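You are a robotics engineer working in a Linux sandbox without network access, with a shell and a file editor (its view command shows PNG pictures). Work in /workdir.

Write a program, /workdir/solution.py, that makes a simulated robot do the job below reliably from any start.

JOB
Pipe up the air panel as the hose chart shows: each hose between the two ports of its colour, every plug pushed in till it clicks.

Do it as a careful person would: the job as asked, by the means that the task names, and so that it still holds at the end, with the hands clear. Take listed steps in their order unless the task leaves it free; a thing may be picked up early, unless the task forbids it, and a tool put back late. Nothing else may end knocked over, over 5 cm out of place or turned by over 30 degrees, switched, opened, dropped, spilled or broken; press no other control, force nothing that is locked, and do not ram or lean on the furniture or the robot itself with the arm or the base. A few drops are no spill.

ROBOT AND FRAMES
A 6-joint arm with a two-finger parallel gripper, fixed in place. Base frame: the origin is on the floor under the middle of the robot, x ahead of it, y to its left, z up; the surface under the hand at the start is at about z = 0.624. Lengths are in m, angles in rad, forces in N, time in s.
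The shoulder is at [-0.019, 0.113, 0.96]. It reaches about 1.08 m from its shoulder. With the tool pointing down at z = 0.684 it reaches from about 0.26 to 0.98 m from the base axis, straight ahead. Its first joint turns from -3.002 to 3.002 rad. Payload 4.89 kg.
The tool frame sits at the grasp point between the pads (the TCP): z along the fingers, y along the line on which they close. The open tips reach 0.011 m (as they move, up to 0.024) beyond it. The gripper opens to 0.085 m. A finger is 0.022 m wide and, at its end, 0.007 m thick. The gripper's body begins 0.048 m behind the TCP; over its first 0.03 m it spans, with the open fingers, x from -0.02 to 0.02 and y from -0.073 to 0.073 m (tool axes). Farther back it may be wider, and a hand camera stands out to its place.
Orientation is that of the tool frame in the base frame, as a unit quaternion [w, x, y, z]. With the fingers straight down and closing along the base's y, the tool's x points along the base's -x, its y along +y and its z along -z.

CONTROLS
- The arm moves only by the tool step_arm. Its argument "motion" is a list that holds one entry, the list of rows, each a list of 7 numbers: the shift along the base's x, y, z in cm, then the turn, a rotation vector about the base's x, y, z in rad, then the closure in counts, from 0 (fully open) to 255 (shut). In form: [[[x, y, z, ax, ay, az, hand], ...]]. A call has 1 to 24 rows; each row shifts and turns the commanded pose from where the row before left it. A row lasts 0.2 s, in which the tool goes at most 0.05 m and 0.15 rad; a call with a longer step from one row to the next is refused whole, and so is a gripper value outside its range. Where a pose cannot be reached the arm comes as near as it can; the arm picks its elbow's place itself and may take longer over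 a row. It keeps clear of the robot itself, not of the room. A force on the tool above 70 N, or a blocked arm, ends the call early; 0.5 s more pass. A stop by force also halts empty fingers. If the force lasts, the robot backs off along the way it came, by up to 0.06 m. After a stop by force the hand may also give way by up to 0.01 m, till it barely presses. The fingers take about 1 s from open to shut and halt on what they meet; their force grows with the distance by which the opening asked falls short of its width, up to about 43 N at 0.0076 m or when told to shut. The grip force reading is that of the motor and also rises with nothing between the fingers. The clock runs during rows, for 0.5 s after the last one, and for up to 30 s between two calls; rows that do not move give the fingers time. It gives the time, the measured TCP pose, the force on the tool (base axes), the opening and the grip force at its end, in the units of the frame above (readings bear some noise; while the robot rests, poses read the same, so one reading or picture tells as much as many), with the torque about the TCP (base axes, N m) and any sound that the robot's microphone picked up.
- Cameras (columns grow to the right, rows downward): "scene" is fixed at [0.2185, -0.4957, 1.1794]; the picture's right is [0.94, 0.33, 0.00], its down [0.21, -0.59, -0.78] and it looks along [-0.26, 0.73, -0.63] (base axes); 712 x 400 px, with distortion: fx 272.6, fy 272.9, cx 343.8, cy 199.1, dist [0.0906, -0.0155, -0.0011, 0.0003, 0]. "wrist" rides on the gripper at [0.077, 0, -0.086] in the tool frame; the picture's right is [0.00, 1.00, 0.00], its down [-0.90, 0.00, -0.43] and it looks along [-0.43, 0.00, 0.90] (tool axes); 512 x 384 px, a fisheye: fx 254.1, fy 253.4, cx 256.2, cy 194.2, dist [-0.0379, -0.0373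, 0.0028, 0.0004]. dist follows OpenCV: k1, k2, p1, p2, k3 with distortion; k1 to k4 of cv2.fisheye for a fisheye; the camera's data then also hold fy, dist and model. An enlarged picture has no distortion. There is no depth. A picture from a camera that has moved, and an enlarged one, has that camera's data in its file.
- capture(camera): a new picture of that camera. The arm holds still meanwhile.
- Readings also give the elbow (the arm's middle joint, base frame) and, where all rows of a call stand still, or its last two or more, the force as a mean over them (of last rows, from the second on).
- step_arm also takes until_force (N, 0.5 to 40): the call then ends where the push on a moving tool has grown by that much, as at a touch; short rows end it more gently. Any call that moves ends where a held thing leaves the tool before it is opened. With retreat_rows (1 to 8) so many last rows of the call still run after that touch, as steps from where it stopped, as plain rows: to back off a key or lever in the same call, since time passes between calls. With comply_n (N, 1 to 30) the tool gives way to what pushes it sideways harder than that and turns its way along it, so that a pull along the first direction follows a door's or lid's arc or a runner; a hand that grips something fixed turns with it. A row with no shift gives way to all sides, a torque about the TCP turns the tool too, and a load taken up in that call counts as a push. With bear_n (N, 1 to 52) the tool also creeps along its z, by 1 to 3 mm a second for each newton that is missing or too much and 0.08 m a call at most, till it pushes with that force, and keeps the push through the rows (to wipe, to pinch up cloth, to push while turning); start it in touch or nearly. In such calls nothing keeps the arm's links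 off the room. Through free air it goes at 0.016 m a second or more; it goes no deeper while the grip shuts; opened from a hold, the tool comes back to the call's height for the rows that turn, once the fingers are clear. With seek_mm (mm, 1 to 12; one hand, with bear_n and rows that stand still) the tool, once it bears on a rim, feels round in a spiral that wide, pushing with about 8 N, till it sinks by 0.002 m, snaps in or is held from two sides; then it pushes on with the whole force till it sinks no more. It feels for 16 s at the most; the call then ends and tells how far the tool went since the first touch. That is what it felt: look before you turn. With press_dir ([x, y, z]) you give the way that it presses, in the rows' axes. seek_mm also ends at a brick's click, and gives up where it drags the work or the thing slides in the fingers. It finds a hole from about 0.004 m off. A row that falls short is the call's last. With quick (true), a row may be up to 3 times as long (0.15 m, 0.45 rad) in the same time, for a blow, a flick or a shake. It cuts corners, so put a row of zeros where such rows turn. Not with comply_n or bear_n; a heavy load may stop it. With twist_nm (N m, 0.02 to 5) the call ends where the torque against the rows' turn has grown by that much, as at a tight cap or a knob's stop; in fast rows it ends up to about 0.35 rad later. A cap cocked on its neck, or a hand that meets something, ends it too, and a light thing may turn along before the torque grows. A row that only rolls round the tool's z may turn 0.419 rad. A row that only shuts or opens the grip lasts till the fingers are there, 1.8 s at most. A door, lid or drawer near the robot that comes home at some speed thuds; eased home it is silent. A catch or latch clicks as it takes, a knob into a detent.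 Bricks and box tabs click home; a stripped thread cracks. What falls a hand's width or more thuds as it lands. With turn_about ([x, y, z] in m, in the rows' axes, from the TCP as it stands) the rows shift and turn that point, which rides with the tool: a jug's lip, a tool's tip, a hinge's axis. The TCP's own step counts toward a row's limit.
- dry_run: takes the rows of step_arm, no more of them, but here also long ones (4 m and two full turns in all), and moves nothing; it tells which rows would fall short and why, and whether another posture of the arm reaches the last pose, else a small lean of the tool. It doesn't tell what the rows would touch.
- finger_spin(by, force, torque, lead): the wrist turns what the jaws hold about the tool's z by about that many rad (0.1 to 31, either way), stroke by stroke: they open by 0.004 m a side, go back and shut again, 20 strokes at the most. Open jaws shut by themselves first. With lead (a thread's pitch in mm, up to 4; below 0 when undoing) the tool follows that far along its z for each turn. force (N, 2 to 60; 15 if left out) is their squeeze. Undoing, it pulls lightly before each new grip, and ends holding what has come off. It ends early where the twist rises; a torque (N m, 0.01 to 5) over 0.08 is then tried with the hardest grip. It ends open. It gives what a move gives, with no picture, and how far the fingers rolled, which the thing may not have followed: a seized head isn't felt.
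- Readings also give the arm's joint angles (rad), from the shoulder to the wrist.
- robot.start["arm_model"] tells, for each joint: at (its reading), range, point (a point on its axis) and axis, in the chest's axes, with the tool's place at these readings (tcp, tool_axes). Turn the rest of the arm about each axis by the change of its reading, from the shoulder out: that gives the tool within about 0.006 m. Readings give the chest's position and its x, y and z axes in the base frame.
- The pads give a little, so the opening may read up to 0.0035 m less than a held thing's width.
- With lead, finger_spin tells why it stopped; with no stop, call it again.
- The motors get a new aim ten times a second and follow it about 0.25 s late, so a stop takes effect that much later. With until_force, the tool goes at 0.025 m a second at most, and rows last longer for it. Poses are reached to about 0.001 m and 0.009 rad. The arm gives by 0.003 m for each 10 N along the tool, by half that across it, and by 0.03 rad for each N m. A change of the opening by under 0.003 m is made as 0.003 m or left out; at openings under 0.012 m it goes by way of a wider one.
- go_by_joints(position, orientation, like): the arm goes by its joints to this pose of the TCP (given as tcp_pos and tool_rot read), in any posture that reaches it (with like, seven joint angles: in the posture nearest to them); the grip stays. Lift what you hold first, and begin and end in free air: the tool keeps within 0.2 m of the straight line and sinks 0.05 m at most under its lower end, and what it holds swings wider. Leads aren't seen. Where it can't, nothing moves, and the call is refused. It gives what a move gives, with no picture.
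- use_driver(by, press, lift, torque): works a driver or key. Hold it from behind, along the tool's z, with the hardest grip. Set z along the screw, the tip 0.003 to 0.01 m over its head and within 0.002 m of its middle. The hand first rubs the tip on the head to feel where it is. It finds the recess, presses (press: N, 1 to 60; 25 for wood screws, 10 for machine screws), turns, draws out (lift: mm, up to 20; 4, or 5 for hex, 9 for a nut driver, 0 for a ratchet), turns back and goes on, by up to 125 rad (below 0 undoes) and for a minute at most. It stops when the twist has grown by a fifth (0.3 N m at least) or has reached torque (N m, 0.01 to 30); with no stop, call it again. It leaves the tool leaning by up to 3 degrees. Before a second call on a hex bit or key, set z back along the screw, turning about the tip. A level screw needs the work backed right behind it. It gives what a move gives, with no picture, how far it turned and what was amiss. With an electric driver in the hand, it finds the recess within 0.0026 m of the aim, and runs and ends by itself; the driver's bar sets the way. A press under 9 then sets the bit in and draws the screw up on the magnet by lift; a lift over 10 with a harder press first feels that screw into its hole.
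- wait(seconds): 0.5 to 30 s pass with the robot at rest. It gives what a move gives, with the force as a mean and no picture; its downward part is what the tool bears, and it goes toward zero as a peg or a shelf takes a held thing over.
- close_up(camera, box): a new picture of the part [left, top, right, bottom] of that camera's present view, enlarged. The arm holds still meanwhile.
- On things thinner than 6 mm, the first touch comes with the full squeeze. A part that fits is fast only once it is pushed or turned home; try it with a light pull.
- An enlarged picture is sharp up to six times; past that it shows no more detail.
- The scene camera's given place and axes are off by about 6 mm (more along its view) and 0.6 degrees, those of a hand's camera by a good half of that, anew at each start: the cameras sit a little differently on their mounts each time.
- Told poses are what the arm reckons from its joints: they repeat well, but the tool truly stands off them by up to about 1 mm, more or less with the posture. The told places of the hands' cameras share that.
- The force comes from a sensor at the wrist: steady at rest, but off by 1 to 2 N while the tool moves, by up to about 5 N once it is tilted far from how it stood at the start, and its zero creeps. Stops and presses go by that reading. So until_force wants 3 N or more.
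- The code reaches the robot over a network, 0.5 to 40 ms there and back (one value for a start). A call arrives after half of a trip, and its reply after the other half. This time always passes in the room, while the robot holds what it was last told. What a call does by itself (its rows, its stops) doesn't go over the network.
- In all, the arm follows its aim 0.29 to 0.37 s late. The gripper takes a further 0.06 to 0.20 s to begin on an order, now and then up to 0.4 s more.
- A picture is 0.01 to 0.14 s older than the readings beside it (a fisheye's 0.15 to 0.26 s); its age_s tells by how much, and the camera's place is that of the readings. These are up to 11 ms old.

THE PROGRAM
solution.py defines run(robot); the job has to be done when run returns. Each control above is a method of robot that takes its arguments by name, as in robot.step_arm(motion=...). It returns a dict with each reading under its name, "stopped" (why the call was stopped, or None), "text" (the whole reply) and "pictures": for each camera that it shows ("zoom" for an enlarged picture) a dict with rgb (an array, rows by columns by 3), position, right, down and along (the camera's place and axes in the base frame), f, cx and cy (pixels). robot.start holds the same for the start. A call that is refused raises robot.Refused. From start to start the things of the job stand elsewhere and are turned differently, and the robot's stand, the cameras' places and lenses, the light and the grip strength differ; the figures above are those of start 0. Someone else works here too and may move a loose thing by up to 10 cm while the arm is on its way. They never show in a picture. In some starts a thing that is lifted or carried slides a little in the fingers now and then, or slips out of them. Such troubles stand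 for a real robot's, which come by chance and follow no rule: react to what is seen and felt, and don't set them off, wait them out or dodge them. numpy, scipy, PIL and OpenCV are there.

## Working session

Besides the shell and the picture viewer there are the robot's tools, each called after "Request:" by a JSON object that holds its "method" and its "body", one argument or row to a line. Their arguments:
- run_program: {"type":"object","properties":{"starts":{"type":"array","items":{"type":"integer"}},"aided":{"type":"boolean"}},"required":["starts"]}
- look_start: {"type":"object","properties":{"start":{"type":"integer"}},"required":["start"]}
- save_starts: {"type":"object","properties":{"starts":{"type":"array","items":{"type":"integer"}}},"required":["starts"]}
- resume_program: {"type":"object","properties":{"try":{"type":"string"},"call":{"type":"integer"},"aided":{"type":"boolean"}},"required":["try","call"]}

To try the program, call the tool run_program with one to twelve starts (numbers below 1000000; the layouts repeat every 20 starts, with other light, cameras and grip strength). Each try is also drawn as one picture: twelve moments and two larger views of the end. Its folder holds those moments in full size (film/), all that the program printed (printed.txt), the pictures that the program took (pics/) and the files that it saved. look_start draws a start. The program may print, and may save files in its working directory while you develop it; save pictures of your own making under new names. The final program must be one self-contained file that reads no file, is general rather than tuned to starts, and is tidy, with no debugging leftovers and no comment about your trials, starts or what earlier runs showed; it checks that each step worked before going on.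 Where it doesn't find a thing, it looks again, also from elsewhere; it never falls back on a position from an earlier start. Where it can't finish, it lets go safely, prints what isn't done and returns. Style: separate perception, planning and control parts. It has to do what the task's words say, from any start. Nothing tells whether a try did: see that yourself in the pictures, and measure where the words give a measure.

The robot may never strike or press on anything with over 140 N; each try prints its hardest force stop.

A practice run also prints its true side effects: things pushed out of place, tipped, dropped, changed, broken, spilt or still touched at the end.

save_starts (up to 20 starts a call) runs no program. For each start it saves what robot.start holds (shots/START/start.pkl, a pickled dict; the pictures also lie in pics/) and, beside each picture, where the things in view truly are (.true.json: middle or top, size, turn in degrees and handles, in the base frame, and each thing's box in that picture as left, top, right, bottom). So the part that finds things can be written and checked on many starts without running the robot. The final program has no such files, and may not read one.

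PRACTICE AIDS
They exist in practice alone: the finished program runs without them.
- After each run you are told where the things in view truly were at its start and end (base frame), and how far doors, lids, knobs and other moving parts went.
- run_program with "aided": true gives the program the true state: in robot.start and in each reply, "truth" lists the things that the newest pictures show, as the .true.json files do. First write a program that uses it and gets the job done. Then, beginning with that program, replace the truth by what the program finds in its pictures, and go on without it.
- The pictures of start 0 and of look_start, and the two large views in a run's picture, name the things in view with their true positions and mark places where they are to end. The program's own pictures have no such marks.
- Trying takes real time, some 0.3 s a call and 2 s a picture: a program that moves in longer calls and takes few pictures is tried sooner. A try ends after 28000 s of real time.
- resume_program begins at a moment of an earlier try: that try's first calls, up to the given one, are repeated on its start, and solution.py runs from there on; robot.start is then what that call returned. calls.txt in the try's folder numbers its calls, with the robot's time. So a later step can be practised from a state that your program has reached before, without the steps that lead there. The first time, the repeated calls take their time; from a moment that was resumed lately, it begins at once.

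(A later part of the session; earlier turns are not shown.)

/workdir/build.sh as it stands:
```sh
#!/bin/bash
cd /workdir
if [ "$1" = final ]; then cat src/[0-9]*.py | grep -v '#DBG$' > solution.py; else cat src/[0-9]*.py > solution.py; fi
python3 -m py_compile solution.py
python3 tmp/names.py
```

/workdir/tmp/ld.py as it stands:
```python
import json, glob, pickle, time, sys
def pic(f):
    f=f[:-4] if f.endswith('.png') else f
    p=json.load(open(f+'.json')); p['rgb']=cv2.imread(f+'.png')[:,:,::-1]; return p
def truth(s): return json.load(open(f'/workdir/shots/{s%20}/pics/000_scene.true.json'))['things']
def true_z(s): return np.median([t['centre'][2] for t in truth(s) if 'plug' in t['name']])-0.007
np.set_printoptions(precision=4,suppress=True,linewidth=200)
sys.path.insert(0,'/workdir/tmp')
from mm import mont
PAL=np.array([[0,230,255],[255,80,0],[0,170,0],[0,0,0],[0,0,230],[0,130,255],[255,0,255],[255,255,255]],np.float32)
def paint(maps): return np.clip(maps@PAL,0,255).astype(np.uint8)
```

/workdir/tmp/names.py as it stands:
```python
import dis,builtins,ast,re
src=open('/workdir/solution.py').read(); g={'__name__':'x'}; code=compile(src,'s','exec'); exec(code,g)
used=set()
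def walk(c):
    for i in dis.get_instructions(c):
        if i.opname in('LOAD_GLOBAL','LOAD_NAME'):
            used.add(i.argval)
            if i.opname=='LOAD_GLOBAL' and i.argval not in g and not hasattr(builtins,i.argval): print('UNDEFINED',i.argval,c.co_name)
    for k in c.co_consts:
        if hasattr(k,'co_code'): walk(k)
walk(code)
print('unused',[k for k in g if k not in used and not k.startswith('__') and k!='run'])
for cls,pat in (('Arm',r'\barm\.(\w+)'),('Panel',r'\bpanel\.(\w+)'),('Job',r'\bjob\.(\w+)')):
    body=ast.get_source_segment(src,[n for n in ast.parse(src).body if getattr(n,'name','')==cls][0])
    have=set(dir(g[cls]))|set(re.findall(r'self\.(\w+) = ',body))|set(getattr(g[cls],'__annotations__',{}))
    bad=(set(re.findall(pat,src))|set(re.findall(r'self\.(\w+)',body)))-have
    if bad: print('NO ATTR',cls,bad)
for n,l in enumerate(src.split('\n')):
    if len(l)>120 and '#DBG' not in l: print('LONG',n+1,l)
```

```bash
cd /workdir && cat src/20_plugs.py src/25_held.py
```

```text
# ---------------------------------------------------------------------------------------------------------------------
# Perception: hoses and plugs
# ---------------------------------------------------------------------------------------------------------------------

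BLACK, BRASS, WOOD = COLOURS.index("black"), len(COLOURS), len(COLOURS) + 1


def white_balance(view, panel):
    """The gains that give the bench in a picture a standard colour."""
    bench = plane_grid(panel.at(0, 0.17, 0), panel.right, panel.inward, 0.46, 0.17, 0.004)
    samples = view.sample(view.rgb, bench)[view.shows(bench)]
    if len(samples) < 30:
        samples = view.rgb.reshape(-1, 3)
    samples = samples[samples[:, 0] >= 0.6 * np.percentile(samples[:, 0], 85)]
    return np.array([1.0, 0.8, 0.65]) / np.maximum(np.median(samples, axis=0), 1)


def colour_maps(view, gain):
    """For each pixel, how much it looks like each hose colour, like brass and like the bench."""
    rgb = cv2.GaussianBlur((view.rgb * gain).astype(np.float32), (0, 0), 0.7)
    hue, saturation, value = np.moveaxis(cv2.cvtColor(rgb, cv2.COLOR_RGB2HSV), 2, 0)
    hue = (hue + 60) % 360 - 60
    vivid = ramp(saturation, 0.50, 0.64)
    yellow = vivid * ramp(hue, 33, 38) * ramp(hue, 80, 65) * ramp(value + (hue - 40) / 50, 0.55, 0.75)
    blue = ramp(saturation, 0.15, 0.35) * ramp(np.abs(hue - 225), 50, 35) * ramp(saturation * value, 0.08, 0.16)
    green = ramp(saturation, 0.15, 0.30) * ramp(np.abs(hue - 125), 60, 45) * ramp(saturation * value, 0.05, 0.11)
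    dark = ramp(value + 2.5 * value * saturation, 0.72, 0.50)
    gloss = cv2.morphologyEx(dark, cv2.MORPH_CLOSE, np.ones((9, 9))) * ramp(saturation, 0.25, 0.15)
    black = np.maximum(dark, gloss) * (1 - np.maximum(blue, green))
    red = ramp(saturation, 0.36, 0.52) * ramp(hue, 17, 13) * ramp(hue, -40, -25) * (1 - black)
    orange = vivid * ramp(hue, 13, 17) * ramp(hue, 33, 29) * ramp(value, 0.45, 0.65)
    dull = ramp(saturation, 0.36, 0.48) * ramp(hue, 27, 32) * np.maximum(ramp(value, 0.9, 0.75), vivid)
    shining = ramp(saturation, 0.30, 0.38) * ramp(hue, 30, 33)
    brass = np.maximum(dull, shining) * ramp(hue, 65, 50) * (1 - yellow) * (1 - black)
    things = [yellow, blue, green, black, red, orange, brass]
    return np.dstack(things + [np.clip(1 - sum(things), 0, 1)])


@dataclass
class Plug:
    """The middle of a plug's sleeve and the way its stem points."""
    colour: int
    centre: np.ndarray
    axis: np.ndarray
    score: float = 0.0

    @property
    def across(self):
        return unit(np.cross(UP, self.axis))


def plug_pattern():
    """Rows of (along, across, kind of evidence, weight) that draw a plug as seen from its side."""
    parts = []
    for kind, weight, boxes in (
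            (0, 1.00, [(-12.5, 12.5, -6.5, 6.5)]),
            (0, 0.20, [(-27.5, -19.5, -2.0, 2.0)]),
            (1, 0.50, [(13.5, 25.5, -3.0, 3.0)]),
            (1, 0.25, [(-18.5, -13.5, -4.0, 4.0)]),
            (2, 0.70, [(-15.5, 15.5, 7.5, 9.5), (-15.5, 15.5, -9.5, -7.5), (13.5, 16.5, -6.5, 6.5)]),
            (3, 0.20, [(26.5, 29.5, -3.0, 3.0), (15.5, 25.5, 4.0, 5.0), (15.5, 25.5, -5.0, -4.0)])):
        points = np.array([(along, across) for a, b, c, d in boxes
                           for along in np.arange(a, b + 0.1) for across in np.arange(c, d + 0.1)]) / 1000
        parts.append(np.column_stack([points, np.full(len(points), kind), np.full(len(points), weight / len(points))]))
    return np.vstack(parts)


PLUG_PATTERN = plug_pattern()


def plug_evidence(maps, colour):
    """Four maps: for the sleeve, for the brass parts, for what is beside the sleeve and beside the stem."""
    own, brass, wood = maps[..., colour], maps[..., BRASS], maps[..., WOOD]
    return np.stack([own - wood - 0.5 * brass, brass - wood - 0.7 * own, -own, -brass - own])


def find_plugs(grid, maps, colour):
    """Likely plugs of a colour in a flat map of the bench, the likeliest first."""
    step = np.linalg.norm(grid[0, 1] - grid[0, 0])
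    column_way, row_way = unit(grid[0, 1] - grid[0, 0]), unit(grid[1, 0] - grid[0, 0])
    own, wood = (cv2.GaussianBlur(maps[..., layer], (0, 0), 0.004 / step) for layer in (colour, WOOD))
    brass_near = cv2.dilate(maps[..., BRASS], np.ones((int(0.05 / step),) * 2)) > 0.4
    rows, columns = np.nonzero((own > 0.25) & (wood < 0.4) & brass_near)
    along, across, kind, weight = PLUG_PATTERN.T
    pad = int(0.035 / step)
    evidence = np.pad(plug_evidence(maps, colour), ((0, 0), (pad, pad), (pad, pad)))
    starts = np.ravel_multi_index((0, rows, columns), evidence.shape)
    best, best_angle = np.zeros(grid.shape[:2]), np.zeros(grid.shape[:2])
    for angle in np.radians(np.arange(0, 360, 6)):
        offsets = np.rint((along + 1j * across) * np.exp(1j * angle) / step + pad * (1 + 1j))
        cells = np.ravel_multi_index(np.array([kind, offsets.imag, offsets.real]).astype(int), evidence.shape)
        cells, which = np.unique(cells, return_inverse=True)
        score = evidence.take(starts[:, None] + cells) @ np.bincount(which, weight).astype(np.float32)
        better = score > best[rows, columns]
        best[rows[better], columns[better]] = score[better]
        best_angle[rows[better], columns[better]] = angle
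    ways = np.cos(best_angle)[..., None] * column_way + np.sin(best_angle)[..., None] * row_way
    likeliest = list(zip(*peaks(best, 2 * int(0.008 / step) + 1, 0.3)))[:4]
    return [Plug(colour, grid[cell], ways[cell], best[cell]) for cell in likeliest]


def bench_map(views, maps, panel):
    """A flat map of the bench in front of the panel, each spot taken from the view most nearly above it."""
    grid = plane_grid(panel.at(0, 0.17, SLEEVE_RADIUS), panel.right, -panel.inward, 0.56, 0.19, 0.0015)
    blend = np.zeros(grid.shape[:2] + (WOOD + 1,), np.float32)
    nearest = np.full(grid.shape[:2], np.inf)
    for view, layers in zip(views, maps):
        distance = np.where(view.shows(grid, 1), np.linalg.norm(grid - view.position, axis=2), np.inf)
        better = distance < nearest
        blend[better] = view.sample(layers, grid)[better]
        nearest[better] = distance[better]
    return grid, blend


def plug_match(plug, views, evidences):
    """How well a plug in this pose agrees with the pictures."""
    along, across, kind, weight = PLUG_PATTERN.T
    total = 0.0
    for view, evidence in zip(views, evidences):
        side = unit(np.cross(plug.axis, view.position - plug.centre))
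        points = plug.centre + np.outer(along, plug.axis) + np.outer(across, side)
        total += view.sample(evidence, points[None])[0, np.arange(len(points)), kind.astype(int)] @ weight
    return total / len(views)


def refine_plug(plug, views, maps):
    """A plug's pose in space, from close views."""
    evidences = [cv2.GaussianBlur(np.dstack(plug_evidence(layers, plug.colour)), (0, 0), 1.0) for layers in maps]

    def posed(values):
        axis = heading(yaw_of(plug.axis) + 0.05 * values[3]) + np.tan(0.05 * values[4]) * UP
        return Plug(plug.colour, plug.centre + values[:3] / 1000, unit(axis))

    def mismatch(values):
        return -plug_match(posed(values), views, evidences)

    sight = np.mean([view.position for view in views], axis=0) - plug.centre
    start = min((np.array([*(sight / sight[2] * rise), 0, 0]) for rise in range(0, 48, 4)), key=mismatch)
    simplex = start + np.vstack([np.zeros(5), 2 * np.eye(5)])
    fit = minimize(mismatch, start, method="Nelder-Mead", options=dict(initial_simplex=simplex, xatol=0.03, fatol=1e-4))
    return replace(posed(fit.x), score=-fit.fun)


def locate_plug(expected, views, maps, panel):
    """The plug near an expected one as close views show it, or None."""
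    found = []
    for height in (SLEEVE_RADIUS, 0.022, 0.037):
        centre = np.array([*expected.centre[:2], panel.bench_z + height])
        grid = plane_grid(centre, panel.right, -panel.inward, 0.06, 0.06, 0.0015)
        blend = np.mean([view.sample(layers, grid) for view, layers in zip(views, maps)], axis=0)
        found += [plug for plug in find_plugs(grid, blend, expected.colour)
                  if np.linalg.norm(plug.centre - centre) < 0.03]
    if not found:
        return None
    likeliest = max(found, key=lambda plug: plug.score - 25 * np.linalg.norm((plug.centre - expected.centre)[:2]))
    plug = refine_plug(likeliest, views, maps)
    resting = panel.bench_z + SLEEVE_RADIUS + SLEEVE_HALF * max(abs(plug.axis[2]) - 0.03, 0)
    return replace(plug, centre=np.array([*plug.centre[:2], resting])) if plug.centre[2] < resting + 0.002 else plug


def solid_points(centre, views, maps, panel):
    """The hoses and plugs round a place, as points at their middle height, and the colour of each point."""
    layer = plane_grid(np.array([*centre[:2], panel.bench_z]), panel.right, -panel.inward, 0.085, 0.085, 0.001)
    grid = np.array([layer + height * UP for height in np.arange(-0.012, 0.07, 0.003)])
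    flat = grid.reshape(-1, *layer.shape[1:])
    seen = [view.sample(layers, flat)[..., :WOOD] for view, layers in zip(views, maps)]
    agreed = np.min(seen, axis=0).reshape(*grid.shape[:3], WOOD)
    solid = agreed.sum(axis=3)
    bulk = ndimage.gaussian_filter1d(solid, 2.0, axis=0, mode="constant")
    middle = (bulk == ndimage.maximum_filter1d(bulk, 7, axis=0)) & (solid > 0.4) & (panel.place_of(grid)[1] > 0)
    return grid[middle], agreed[middle].argmax(axis=1)


@dataclass
class Hose:
    """A hose as the bench map shows it: its loose plugs, its course (side, front) and the hoses that lie over it."""
    colour: int
    plugs: list
    course: np.ndarray
    beneath: set


def find_hoses(grid, maps, panel, seated):
    """All hoses on the bench; seated gives the colour of the plug in each filled port."""
    places = np.dstack(panel.place_of(grid)[:2])
    floor = cv2.morphologyEx((maps[..., WOOD] < 0.8).astype(np.uint8), cv2.MORPH_OPEN, np.ones((25, 25)))
    maps = maps * (cv2.dilate(floor, np.ones((7, 7))) == 0)[..., None]
    pieces = []
    for colour in range(len(COLOURS)):
        own = (maps[..., colour] > 0.5) & (places[..., 1] > 0.005)
        labels = ndimage.label(ndimage.binary_opening(own, np.ones((2, 2))), np.ones((3, 3)))[0]
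        pieces.append(labels * (np.bincount(labels.ravel()) >= 50)[labels])
    surroundings = [cv2.dilate((labels > 0).astype(np.uint8), np.ones((9, 9))) > 0 for labels in pieces]
    hoses = []
    for colour, labels in enumerate(pieces):
        filled = [port for port in seated if seated[port] == colour]
        plugs = [plug for plug in (find_plugs(grid, maps, colour) if len(filled) < 2 else [])
                 if panel.place_of(plug.centre)[1] > 0
                 and all(np.linalg.norm((plug.centre - panel.ports[port])[:2]) > 0.02 for port in filled)]
        cut_by = {other for other, near in enumerate(surroundings) if len(np.unique(labels[near & (labels > 0)])) > 1}
        stubs = [(PORT_OFFSETS[port], front) for port in filled for front in np.arange(0, 0.06, 0.004)]
        course = np.vstack([places[::2, ::2][labels[::2, ::2] > 0], *stubs])
        hoses.append(Hose(colour, plugs[:2 - len(filled)], course, cut_by - {colour}))
    return hoses


@dataclass
class Hold:
    """How a plug sits in the fingers: its tip in the tool's frame, and how far the tip is turned up."""
    tip: np.ndarray
    pitch: float
    score: float = 0.0

    @property
    def axis(self):
        return np.array([-np.cos(self.pitch), 0, -np.sin(self.pitch)])

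    @property
    def usable(self):
        """Whether the plug shows clearly, lies well within the fingers and is not turned too far."""
        sleeve = self.tip - PLUG_TIP * self.axis
        return self.score > 2.4 and abs(sleeve[0]) < 0.011 and abs(self.pitch) < 0.36


# The rims of a held plug that the camera sees: distance behind the tip, radius, arc from the top (rad), weight.
PLUG_RIMS = ((0.0010, 0.0033, 1.0, 0.8), (0.0141, 0.0069, 0.75, 1.0), (0.0380, 0.0069, 0.9, 0.7),
             (0.0390, 0.0049, 1.2, 1.0), (0.0450, 0.0046, 1.2, 0.4), (0.0450, 0.0029, 1.2, 0.8))


def find_hold(views, position, axes, depth):
    """The hold that best fits pictures of the fingers, for a sleeve that lies so far beyond the TCP.

    It has edges at the plug's rims and none along the back of the sleeve. An edge counts only if all the pictures
    show it, which rules out the background. The tool's pose is that of the last picture.
    """
    shades = np.log([cv2.GaussianBlur(view.rgb.astype(np.float32), (0, 0), 1.0) + 12 for view in views])
    shades = np.dstack(shades - 0.6 * shades.mean(axis=3, keepdims=True))
    shifts, pitches = np.meshgrid(np.arange(-0.018, 0.0121, 0.0002), np.arange(-0.7, 0.701, 0.0125))
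    ways = np.dstack([-np.cos(pitches), 0 * pitches, -np.sin(pitches)]).reshape(-1, 1, 3)
    tips = np.dstack([shifts, 0 * shifts, 0 * shifts + depth]).reshape(-1, 1, 3) + PLUG_TIP * ways

    def edge_strength(behind, radius, arc):
        angles = np.linspace(-arc, arc, 9)[:, None]
        rims = tips - behind * ways + radius * (np.cos(angles) * np.cross(ways, [0, 1, 0]) + np.sin(angles) * [0, 1, 0])
        ahead, astern = (views[-1].sample(shades, position + (rims + step * ways) @ axes.T) for step in (5e-4, -5e-4))
        contrast = np.linalg.norm((ahead - astern).reshape(-1, 3, 3, len(views), 3).mean(axis=2), axis=3).min(axis=2)
        return np.sqrt(contrast / (contrast + 0.1)).mean(axis=1)

    score = sum(weight * edge_strength(*rim) for *rim, weight in PLUG_RIMS) - 0.3 * np.abs(pitches.ravel())
    score -= np.max([edge_strength(behind, SLEEVE_RADIUS, 0.8) for behind in np.arange(0.017, 0.036, 0.001)], axis=0)
    best = score.argmax()
    find_hold.margin = score[best] - score[np.linalg.norm(tips[:, 0] - tips[best, 0], axis=1) > 0.004].max()  #DBG
    return Hold(tips[best, 0], pitches.ravel()[best], score[best])


def is_other_colour(colour, hold, view, gain, position, axes):
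    """Whether the hose right behind a held plug is clearly not of this colour."""
    back = hold.tip + HOSE_RADIUS * np.cross(hold.axis, [0, 1, 0]) - (PLUG_TIP - PLUG_TAIL + 0.006) * hold.axis
    patch = plane_grid(back, hold.axis, np.array([0, 1, 0]), 0.003, 0.001, 0.0005)
    shares = view.sample(colour_maps(view, gain), position + patch @ axes.T).mean(axis=(0, 1))
    log('   colour', shares.round(2)[colour])  #DBG
    return shares[:len(COLOURS)].max() > shares[colour] + 0.7


def sits_in(port, colour, views, maps, panel):
    """Whether a plug of that colour is seen in the port."""
    plug = Plug(colour, panel.ports[port] - SLEEVE_HALF * panel.inward, panel.inward)
    scores = [plug_match(plug, [view], [np.dstack(plug_evidence(layers, colour))])
              for view, layers in zip(views, maps) if view.shows(plug.centre)]
    SITS.append(round(max(scores, default=9), 1))  #DBG
    return not scores or max(scores) > 0.15
SITS = []  #DBG
```

```bash
cd /workdir && ls runs | tail -5; cat tmp/sum.sh tmp/lg.sh; grep -n -B14 -A3 "CARRY FAILED" runs/017_start52/log.txt | cut -c1-200 | head -90
```

```text
016_start36
016_start37
016_start38
017_start42
017_start52
for d in "$@"; do echo "$d: $(tail -1 $d/printed.txt) | $(grep -oE "PUT OFF|CLEARING|[A-Z]* FAILED|MISSED|REGRIP|thud|left the|blocked" $d/log.txt | tr '\n' ',') snaps $(grep -c 'heard.*snap' $d/log.txt) colour $(grep '  colour' $d/log.txt | awk '{print $2}' | sort -n | head -1) sits $(grep -h '^survey' $d/log.txt | sed 's/.*sits//' | tr ' ' '\n' | grep . | sort -n | head -1) margin $(grep -h " held" $d/log.txt | sed "s/.*margin//; s/score.*//" | sort -n | head -1) hold $(grep -h ' held' $d/log.txt | sed 's/.*score//' | sort -n | head -1)"; done
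grep -v "push\|held\|expect\|touch\|shut\|look\|colour\|snap" $1/log.txt | sed 's/^\(survey [0-9]*\).*/\1/; s/{.*//; s/stopped in row/row/; s/the force on the tool changed by as much as was aske.\?/force/' | cut -c1-150 | tr '\n' ' ' | sed 's/survey/\n/g; s/  */ /g'
209-      push [ 0.3  3.3 -0.1] [-1.1 -1.9  0.4]
210-      push [ 0.   6.7 -0.1] [-0.1 -3.8  1.1]
211-      push [ 0.1 10.2  0. ] [-0.8 -9.1  3.3]
212-      heard snap 1098.0
213-      push [ 0.1 13.1  0.2] [  0.7 -15.7   4.4]
214-      push [ 0.  13.3  0.3] [  1.5 -18.8   3.5]
215-survey 39 blu(0.135 0.086 -72 0.52) sits 0.6 0.7 0.8 0.9 0.8 0.9 1.0 1.0 0.7 0.8 0.9
216-STEP blue to 2 None from [0.135 0.086 0.007] 1117.2
217-   look 40
218-   plug h 10.3 pitch -16.4 score 0.81 r 7 open 26.0 side 0.0 swerve -32 cost 23.0
219-   touch at [-0.3 -0.1 -2.3] height 26.5 w 0.0259 [-0.2  0.   1.6]
220-   shut 0.0132 height 27.0 [0.47 0.75 1.27]
221-   expect [-1.8 -0.5 16.8]
222-      stop stopped in row 3: the force on the tool changed by as much as was aske 1148.8 [ 2.3 -0.9 -0.5] z 0.723
223:   CARRY FAILED 0.0132
224-      stop stopped in row 3: the force on the tool changed by as much as was aske 1151.7 [-0.5  0.   3.1] z 0.674
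225-survey 41 blu(0.140 0.086 -72 0.71) sits 0.8 0.7 0.7 0.8 0.9 0.9 1.0 0.8 0.6 0.9 0.8
226-STEP blue to 2 None from [0.14  0.086 0.007] 1169.0
227-   look 42
228-   plug h 10.1 pitch -15.4 score 1.07 r 7 open 26.0 side 0.0 swerve 0 cost 0.0
229-   touch at [-0.3  0.2 -2.3] height 26.2 w 0.0257 [-0.5  1.2  1.2]
230-   shut 0.0132 height 27.3 [-0.78  0.35  1.3 ]
231-   expect [-2.1  0.  17.3]
232-      stop stopped in row 3: the force on the tool changed by as much as was aske 1200.1 [ 1.  -0.6 -1.3] z 0.722
233:   CARRY FAILED 0.0132
234-      stop stopped in row 3: the force on the tool changed by as much as was aske 1203.2 [0.3 0.  1.5] z 0.669
235-survey 43 blu(0.149 0.097 -78 0.81) sits 0.6 0.6 0.7 0.6 0.8 0.9 0.9 1.0 0.6 0.8 0.8
236-STEP blue to 2 None from [0.149 0.097 0.007] 1220.5
237-   look 44
238-   plug h 9.3 pitch -11.7 score 1.07 r 7 open 26.0 side 0.0 swerve 0 cost 0.0
239-   touch at [-0.  -0.4 -2.4] height 25.2 w 0.0259 [-1.1  1.2  0.5]
240-   shut 0.0132 height 26.1 [-1.29  0.54 -0.14]
241-   expect [-1.5  0.3 16.9]
242-      stop stopped in row 3: the force on the tool changed by as much as was aske 1252.2 [ 0.8  0.  -1.4] z 0.722
243:   CARRY FAILED 0.0132
244-      stop stopped in row 3: the force on the tool changed by as much as was aske 1255.7 [ 0.6 -0.6  1.6] z 0.659
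245-survey 45 blu(0.068 0.089 -84 1.07) sits 0.6 0.6 0.6 0.6 0.8 1.0 0.8 1.0 0.4 0.8 0.7
246-STEP blue to 2 None from [0.068 0.089 0.007] 1273.5
```

```bash
cd /workdir && ls runs/017_start52 | head -20; grep -n "114[0-9]\.\|115[0-2]\." runs/017_start52/calls.txt | cut -c1-420; grep -h "stop stopped" runs/01[3567]*/log.txt | grep -v "z 0.6[0-7]" | cut -c1-160 | head -30; cat tmp/sv.py | head -40
```

```text
calls.txt
film
film.png
log.txt
n001_cal.pkl
n002_survey.pkl
n003_look.pkl
n004_survey.pkl
n005_look.pkl
n006_held.pkl
n007_survey.pkl
n008_look.pkl
n009_held.pkl
n010_held.pkl
n011_held.pkl
n012_survey.pkl
n013_look.pkl
n014_held.pkl
n015_survey.pkl
n016_look.pkl
615:615 1140.2 s step_arm
616:616 1144.5 s step_arm
617:617 1148.8 s step_arm
618:618 1151.7 s step_arm
619:619 1152.9 s step_arm
      stop stopped in row 4: the force on the tool changed by as much as was asked; the commanded pos 102.4 [0.  0.  1.4]
      stop stopped in row 5: the force on the tool changed by as much as was asked; the commanded pos 104.4 [-1.43 -1.21  6.28]
      stop stopped in row 4: the force on the tool changed by as much as was asked; the commanded pos 416.5 [0.3 0.  0.1]
      stop stopped in row 8: the force on the tool changed by as much as was asked; the commanded pos 227.5 [-0.1  0.4  1.4]
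      stop stopped in row 8: the force on the tool changed by as much as was asked; the commanded pos 597.1 [ 0.2  0.2 -0.4]
      stop stopped in row 4: the force on the tool changed by as much as was asked; the commanded pos 609.5 [ 3.   3.2 -6.9]
      stop stopped in row 8: the force on the tool changed by as much as was asked; the commanded pos 1121.2 [0.2 0.  0.2]
      stop stopped in row 3: the force on the tool changed by as much as was asked; the commanded pos 1197.6 [ 3.1  3.8 -6.6]
      stop stopped in row 3: the force on the tool changed by as much as was asked; the commanded pos 104.3 [ 0.2 -0.4  0.7]
      stop stopped in row 6: the force on the tool changed by as much as was asked; the commanded pos 724.2 [-0.5 -0.4  1.7]
      stop stopped in row 7: the force on the tool changed by as much as was asked; the commanded pos 1183.0 [-1.9  4.4 -2.2]
      stop stopped in row 3: the force on the tool changed by as much as was asked; the commanded pos 1186.4 [-2.1  3.  -0.6]
      stop stopped in row 3: the force on the tool changed by as much as was asked; the commanded pos 104.2 [-0.5  0.5  0.6]
      stop stopped in row 1: the force on the tool changed by as much as was asked; the commanded pos 764.2 [ 1.3  0.6 -5.1]
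      stop stopped in row 1: the force on the tool changed by as much as was asked; the commanded pos 765.6 [-0.9 -1.6 -0.4]
      stop stopped in row 5: the force on the tool changed by as much as was asked; the commanded pos 1175.9 [-0.6  0.2  0.6]
      stop stopped in row 5: the force on the tool changed by as much as was asked; the commanded pos 130.2 [-0.64  0.57  4.42]
      stop stopped in row 5: the force on the tool changed by as much as was asked; the commanded pos 181.7 [0.28 1.33 4.76]
      stop stopped in row 4: the force on the tool changed by as much as was asked; the commanded pos 557.1 [1.1 0.8 1.1]
      stop stopped in row 3: the force on the tool changed by as much as was aske 895.5 [ 3.1  3.3 -9.1] z 0.812
      stop stopped in row 4: the force on the tool changed by as much as was aske 900.5 [-0.2  1.1 -1.2] z 0.714
      stop stopped in row 1: the force on the tool changed by as much as was aske 1137.7 [ 0.7  0.2 -4.8] z 0.683
      stop stopped in row 1: the force on the tool changed by as much as was aske 1220.1 [ 0.2  0.1 -4. ] z 0.684
      stop stopped in row 1: the force on the tool changed by as much as was aske 1301.9 [ 1.2  1.  -5.4] z 0.685
      stop stopped in row 2: the force on the tool changed by as much as was aske 1342.5 [ 1.6  1.1 -5.4] z 0.693
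      stop stopped in row 1: the force on the tool changed by as much as was aske 1403.6 [ 0.4  0.5 -5.9] z 0.685
      stop stopped in row 1: the force on the tool changed by as much as was aske 1485.7 [ 0.6  0.8 -4.5] z 0.684
      stop stopped in row 1: the force on the tool changed by as much as was aske 1567.8 [ 0.  -0.9 -6. ] z 0.684
      stop stopped in row 1: the force on the tool changed by as much as was aske 1650.8 [ 0.5  0.  -4.9] z 0.684
      stop stopped in row 1: the force on the tool changed by as much as was aske 1732.5 [ 0.6  0.4 -5.1] z 0.684
import sys
exec(open('/workdir/solution.py').read()); exec(open('/workdir/tmp/ld.py').read())
def load(run):
    cal=pickle.load(open(sorted(glob.glob(run+'/n*_cal.pkl'))[-1],'rb'))
    return Panel(cal['ports']),cal['mount']
def mosaic(views,panel,step=0.0013):
    grid = plane_grid(panel.at(0, 0.17, 0.01), panel.right, -panel.inward, 0.5, 0.22, step)
    out=np.zeros(grid.shape,np.uint8); nearest=np.full(grid.shape[:2],np.inf)
    for v in views:
        d=np.where(v.shows(grid,1),np.linalg.norm(grid-v.position,axis=2),np.inf); b=d<nearest
        out[b]=v.sample(v.rgb,grid)[b]; nearest[b]=d[b]
    return np.ascontiguousarray(out[:,:,::-1])
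if __name__=='__main__':
    run=sys.argv[1]; panel,mount=load(run)
    fs=sorted(glob.glob(run+'/n*_survey.pkl'))
    if len(sys.argv)>2: fs=[f for f in fs if str(int(f.split('/')[-1][1:4])) in sys.argv[2:]]
    ims=[]
    for f in fs:
        d=pickle.load(open(f,'rb')); im=mosaic([View(p,mount) for p in d['views']],panel)
        cv2.putText(im,f.split('/')[-1][:4],(5,20),0,0.7,(255,0,255),2); ims.append(im)
    mont(ims,'/workdir/tmp/o.png',2,770)
```

```bash
cd /workdir && python3 tmp/sv.py runs/017_start52 39 41 43 45 48 && bash tmp/lg.sh runs/017_start52 | cut -c1-420
```

```text
row score 11.26385912380999 44 fit [7, 5, 4, 5, 5, 5, 5, 5, 4, 5] rms mm 0.15 [-1.5 -1.7 -1.2 -4.4 -1.6 -4.6] bench 0.6122 chart votes 
 2 plan 8.4 blueR>park(-0.42,1.8) blackL>0(-0.14,0.0) greenR>11(0.12,0.2) blueL>2(-0.06,0.0) yellowL>5(0.11,1.4) orangeR>4(-0.24,4.9) redR>park(-0.42 STEP blue to None -0.425 from [-0.113 0.097 0.007] 41.6 plug h 7.0 pitch -0.4 score 1.30 r 7 open 26.0 side 0.0 swerve 0 cost 1.0 stop row 3: force100.3 [-0.8 0.7 1.9] z 0.650 
 4 plan 10.0 blackL>0(-0.14,0.0) redR>10(0.09,3.0) greenR>11(0.05,0.9) yellowR>7(-0.06,6.4) blueL>2(-0.07,1.2) orangeR>4(-0.24,1.9) STEP black to 0 -0.145 from [0.137 0.113 0.007] 116.3 plug h 8.2 pitch 7.0 score 1.19 r 7 open 26.0 side 0.0 swerve 0 cost 0.0 lean 0.26 
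 7 STEP black to 3 None from [-0.359 0.041 0.007] 212.9 plug h 7.1 pitch -2.0 score 1.20 r 7 open 26.0 side 0.0 swerve 32 cost 19.1 lean 0.15 MISSED BORE 0.0 0.0 True MISSED BORE 0.0 0.0022 True REGRIP 
 12 plan 10.2 redR>10(0.09,3.0) greenR>11(0.05,0.9) yellowR>7(-0.06,5.5) blueL>2(-0.07,1.2) orangeR>4(-0.24,1.7) STEP red to 10 0.09 from [0.224 0.064 0.007] 351.6 plug h 7.0 pitch -0.2 score 1.34 r 7 open 26.0 side 0.0 swerve -10 cost 5.6 
 15 STEP red to 8 None from [0.07 0.14 0.007] 445.6 plug h 7.0 pitch 0.0 score 1.31 r 7 open 26.0 side 0.0 swerve 0 cost 0.0 
 18 plan 9.0 greenR>11(0.05,1.2) yellowR>7(-0.06,4.6) blueL>2(-0.07,1.2) orangeL>1(-0.07,3.8) STEP green to 11 0.05 from [-0.006 0.044 0.007] 516.2 plug h 7.0 pitch 0.5 score 1.42 r 7 open 26.0 side 0.0 swerve 0 cost 1.0 
 21 STEP green to 9 None from [0.086 0.194 0.007] 612.4 plug h 7.0 pitch 0.3 score 1.40 r 7 open 26.0 side 0.0 swerve 0 cost 0.0 
 24 plan 9.2 yellowR>7(-0.06,5.1) blueL>2(-0.07,1.2) orangeL>1(-0.07,3.8) STEP yellow to 7 -0.06 from [-0.26 0.098 0.007] 684.4 plug h 7.0 pitch 0.5 score 1.17 r 7 open 26.0 side 0.0 swerve -4 cost 2.9 
 27 STEP yellow to 5 None from [-0.077 0.121 0.007] 779.2 plug h 7.0 pitch -1.4 score 1.25 r 7 open 26.0 side 0.0 swerve 0 cost 9.0 
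 30 plan 4.1 blueR>6(-0.10,0.8) orangeR>4(-0.24,3.7) STEP blue to 6 -0.1 from [-0.374 0.11 0.007] 848.8 plug h 7.5 pitch 3.9 score 1.24 r 7 open 26.0 side 0.0 swerve 0 cost 2.0 
 33 plan 2.5 orangeL>1(-0.08,2.5) STEP orange to 1 -0.085 from [0.408 0.089 0.007] 943.4 plug h 7.0 pitch 0.9 score 1.32 r 7 open 26.0 side 0.0 swerve 0 cost 0.0 lean 0.09 
 36 STEP orange to 4 None from [-0.099 0.137 0.007] 1047.4 plug h 7.0 pitch 0.6 score 1.27 r 7 open 26.0 side 0.0 swerve 0 cost 0.0 
 39 STEP blue to 2 None from [0.135 0.086 0.007] 1117.2 plug h 10.3 pitch -16.4 score 0.81 r 7 open 26.0 side 0.0 swerve -32 cost 23.0 stop row 3: force1148.8 [ 2.3 -0.9 -0.5] z 0.723 CARRY FAILED 0.0132 stop row 3: force1151.7 [-0.5 0. 3.1] z 0.674 
 41 STEP blue to 2 None from [0.14 0.086 0.007] 1169.0 plug h 10.1 pitch -15.4 score 1.07 r 7 open 26.0 side 0.0 swerve 0 cost 0.0 stop row 3: force1200.1 [ 1. -0.6 -1.3] z 0.722 CARRY FAILED 0.0132 stop row 3: force1203.2 [0.3 0. 1.5] z 0.669 
 43 STEP blue to 2 None from [0.149 0.097 0.007] 1220.5 plug h 9.3 pitch -11.7 score 1.07 r 7 open 26.0 side 0.0 swerve 0 cost 0.0 stop row 3: force1252.2 [ 0.8 0. -1.4] z 0.722 CARRY FAILED 0.0132 stop row 3: force1255.7 [ 0.6 -0.6 1.6] z 0.659 
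 45 STEP blue to 2 None from [0.068 0.089 0.007] 1273.5 plug h 37.6 pitch -6.9 score 1.16 r 7 open 25.5 side 0.3 swerve 0 cost 3.6 
 48 
```

View /workdir/tmp/o.png

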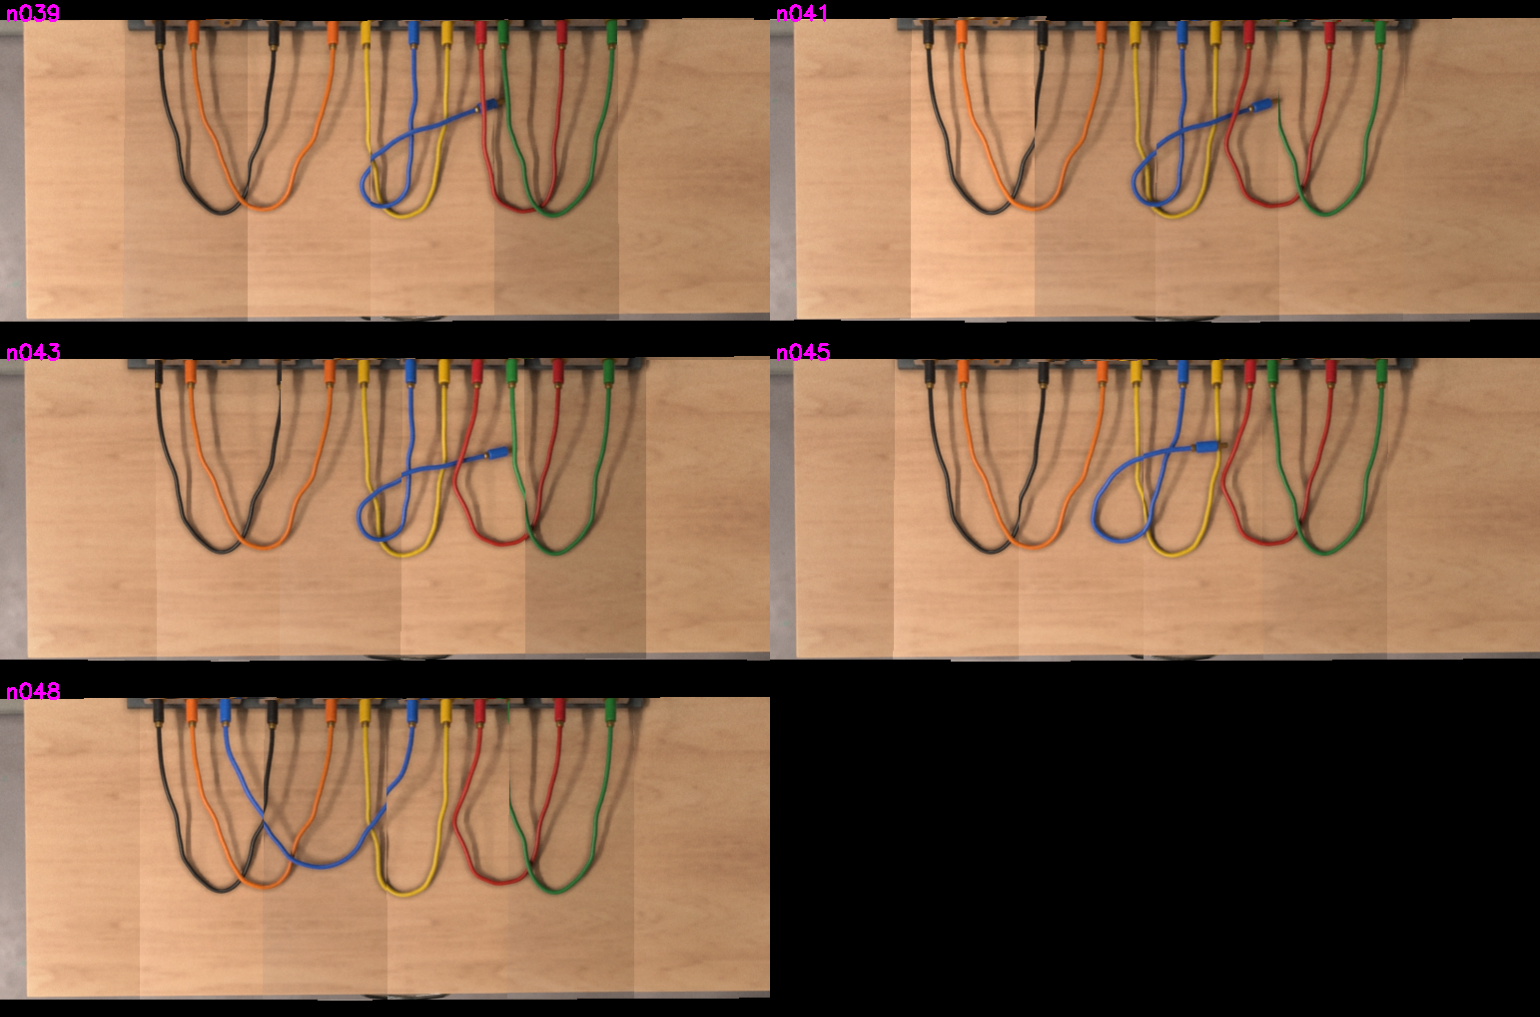

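```bash
cd /workdir && ./build.sh final && cp solution.py tmp/final_017.py && ./build.sh
```

```text
unused []
unused []
```

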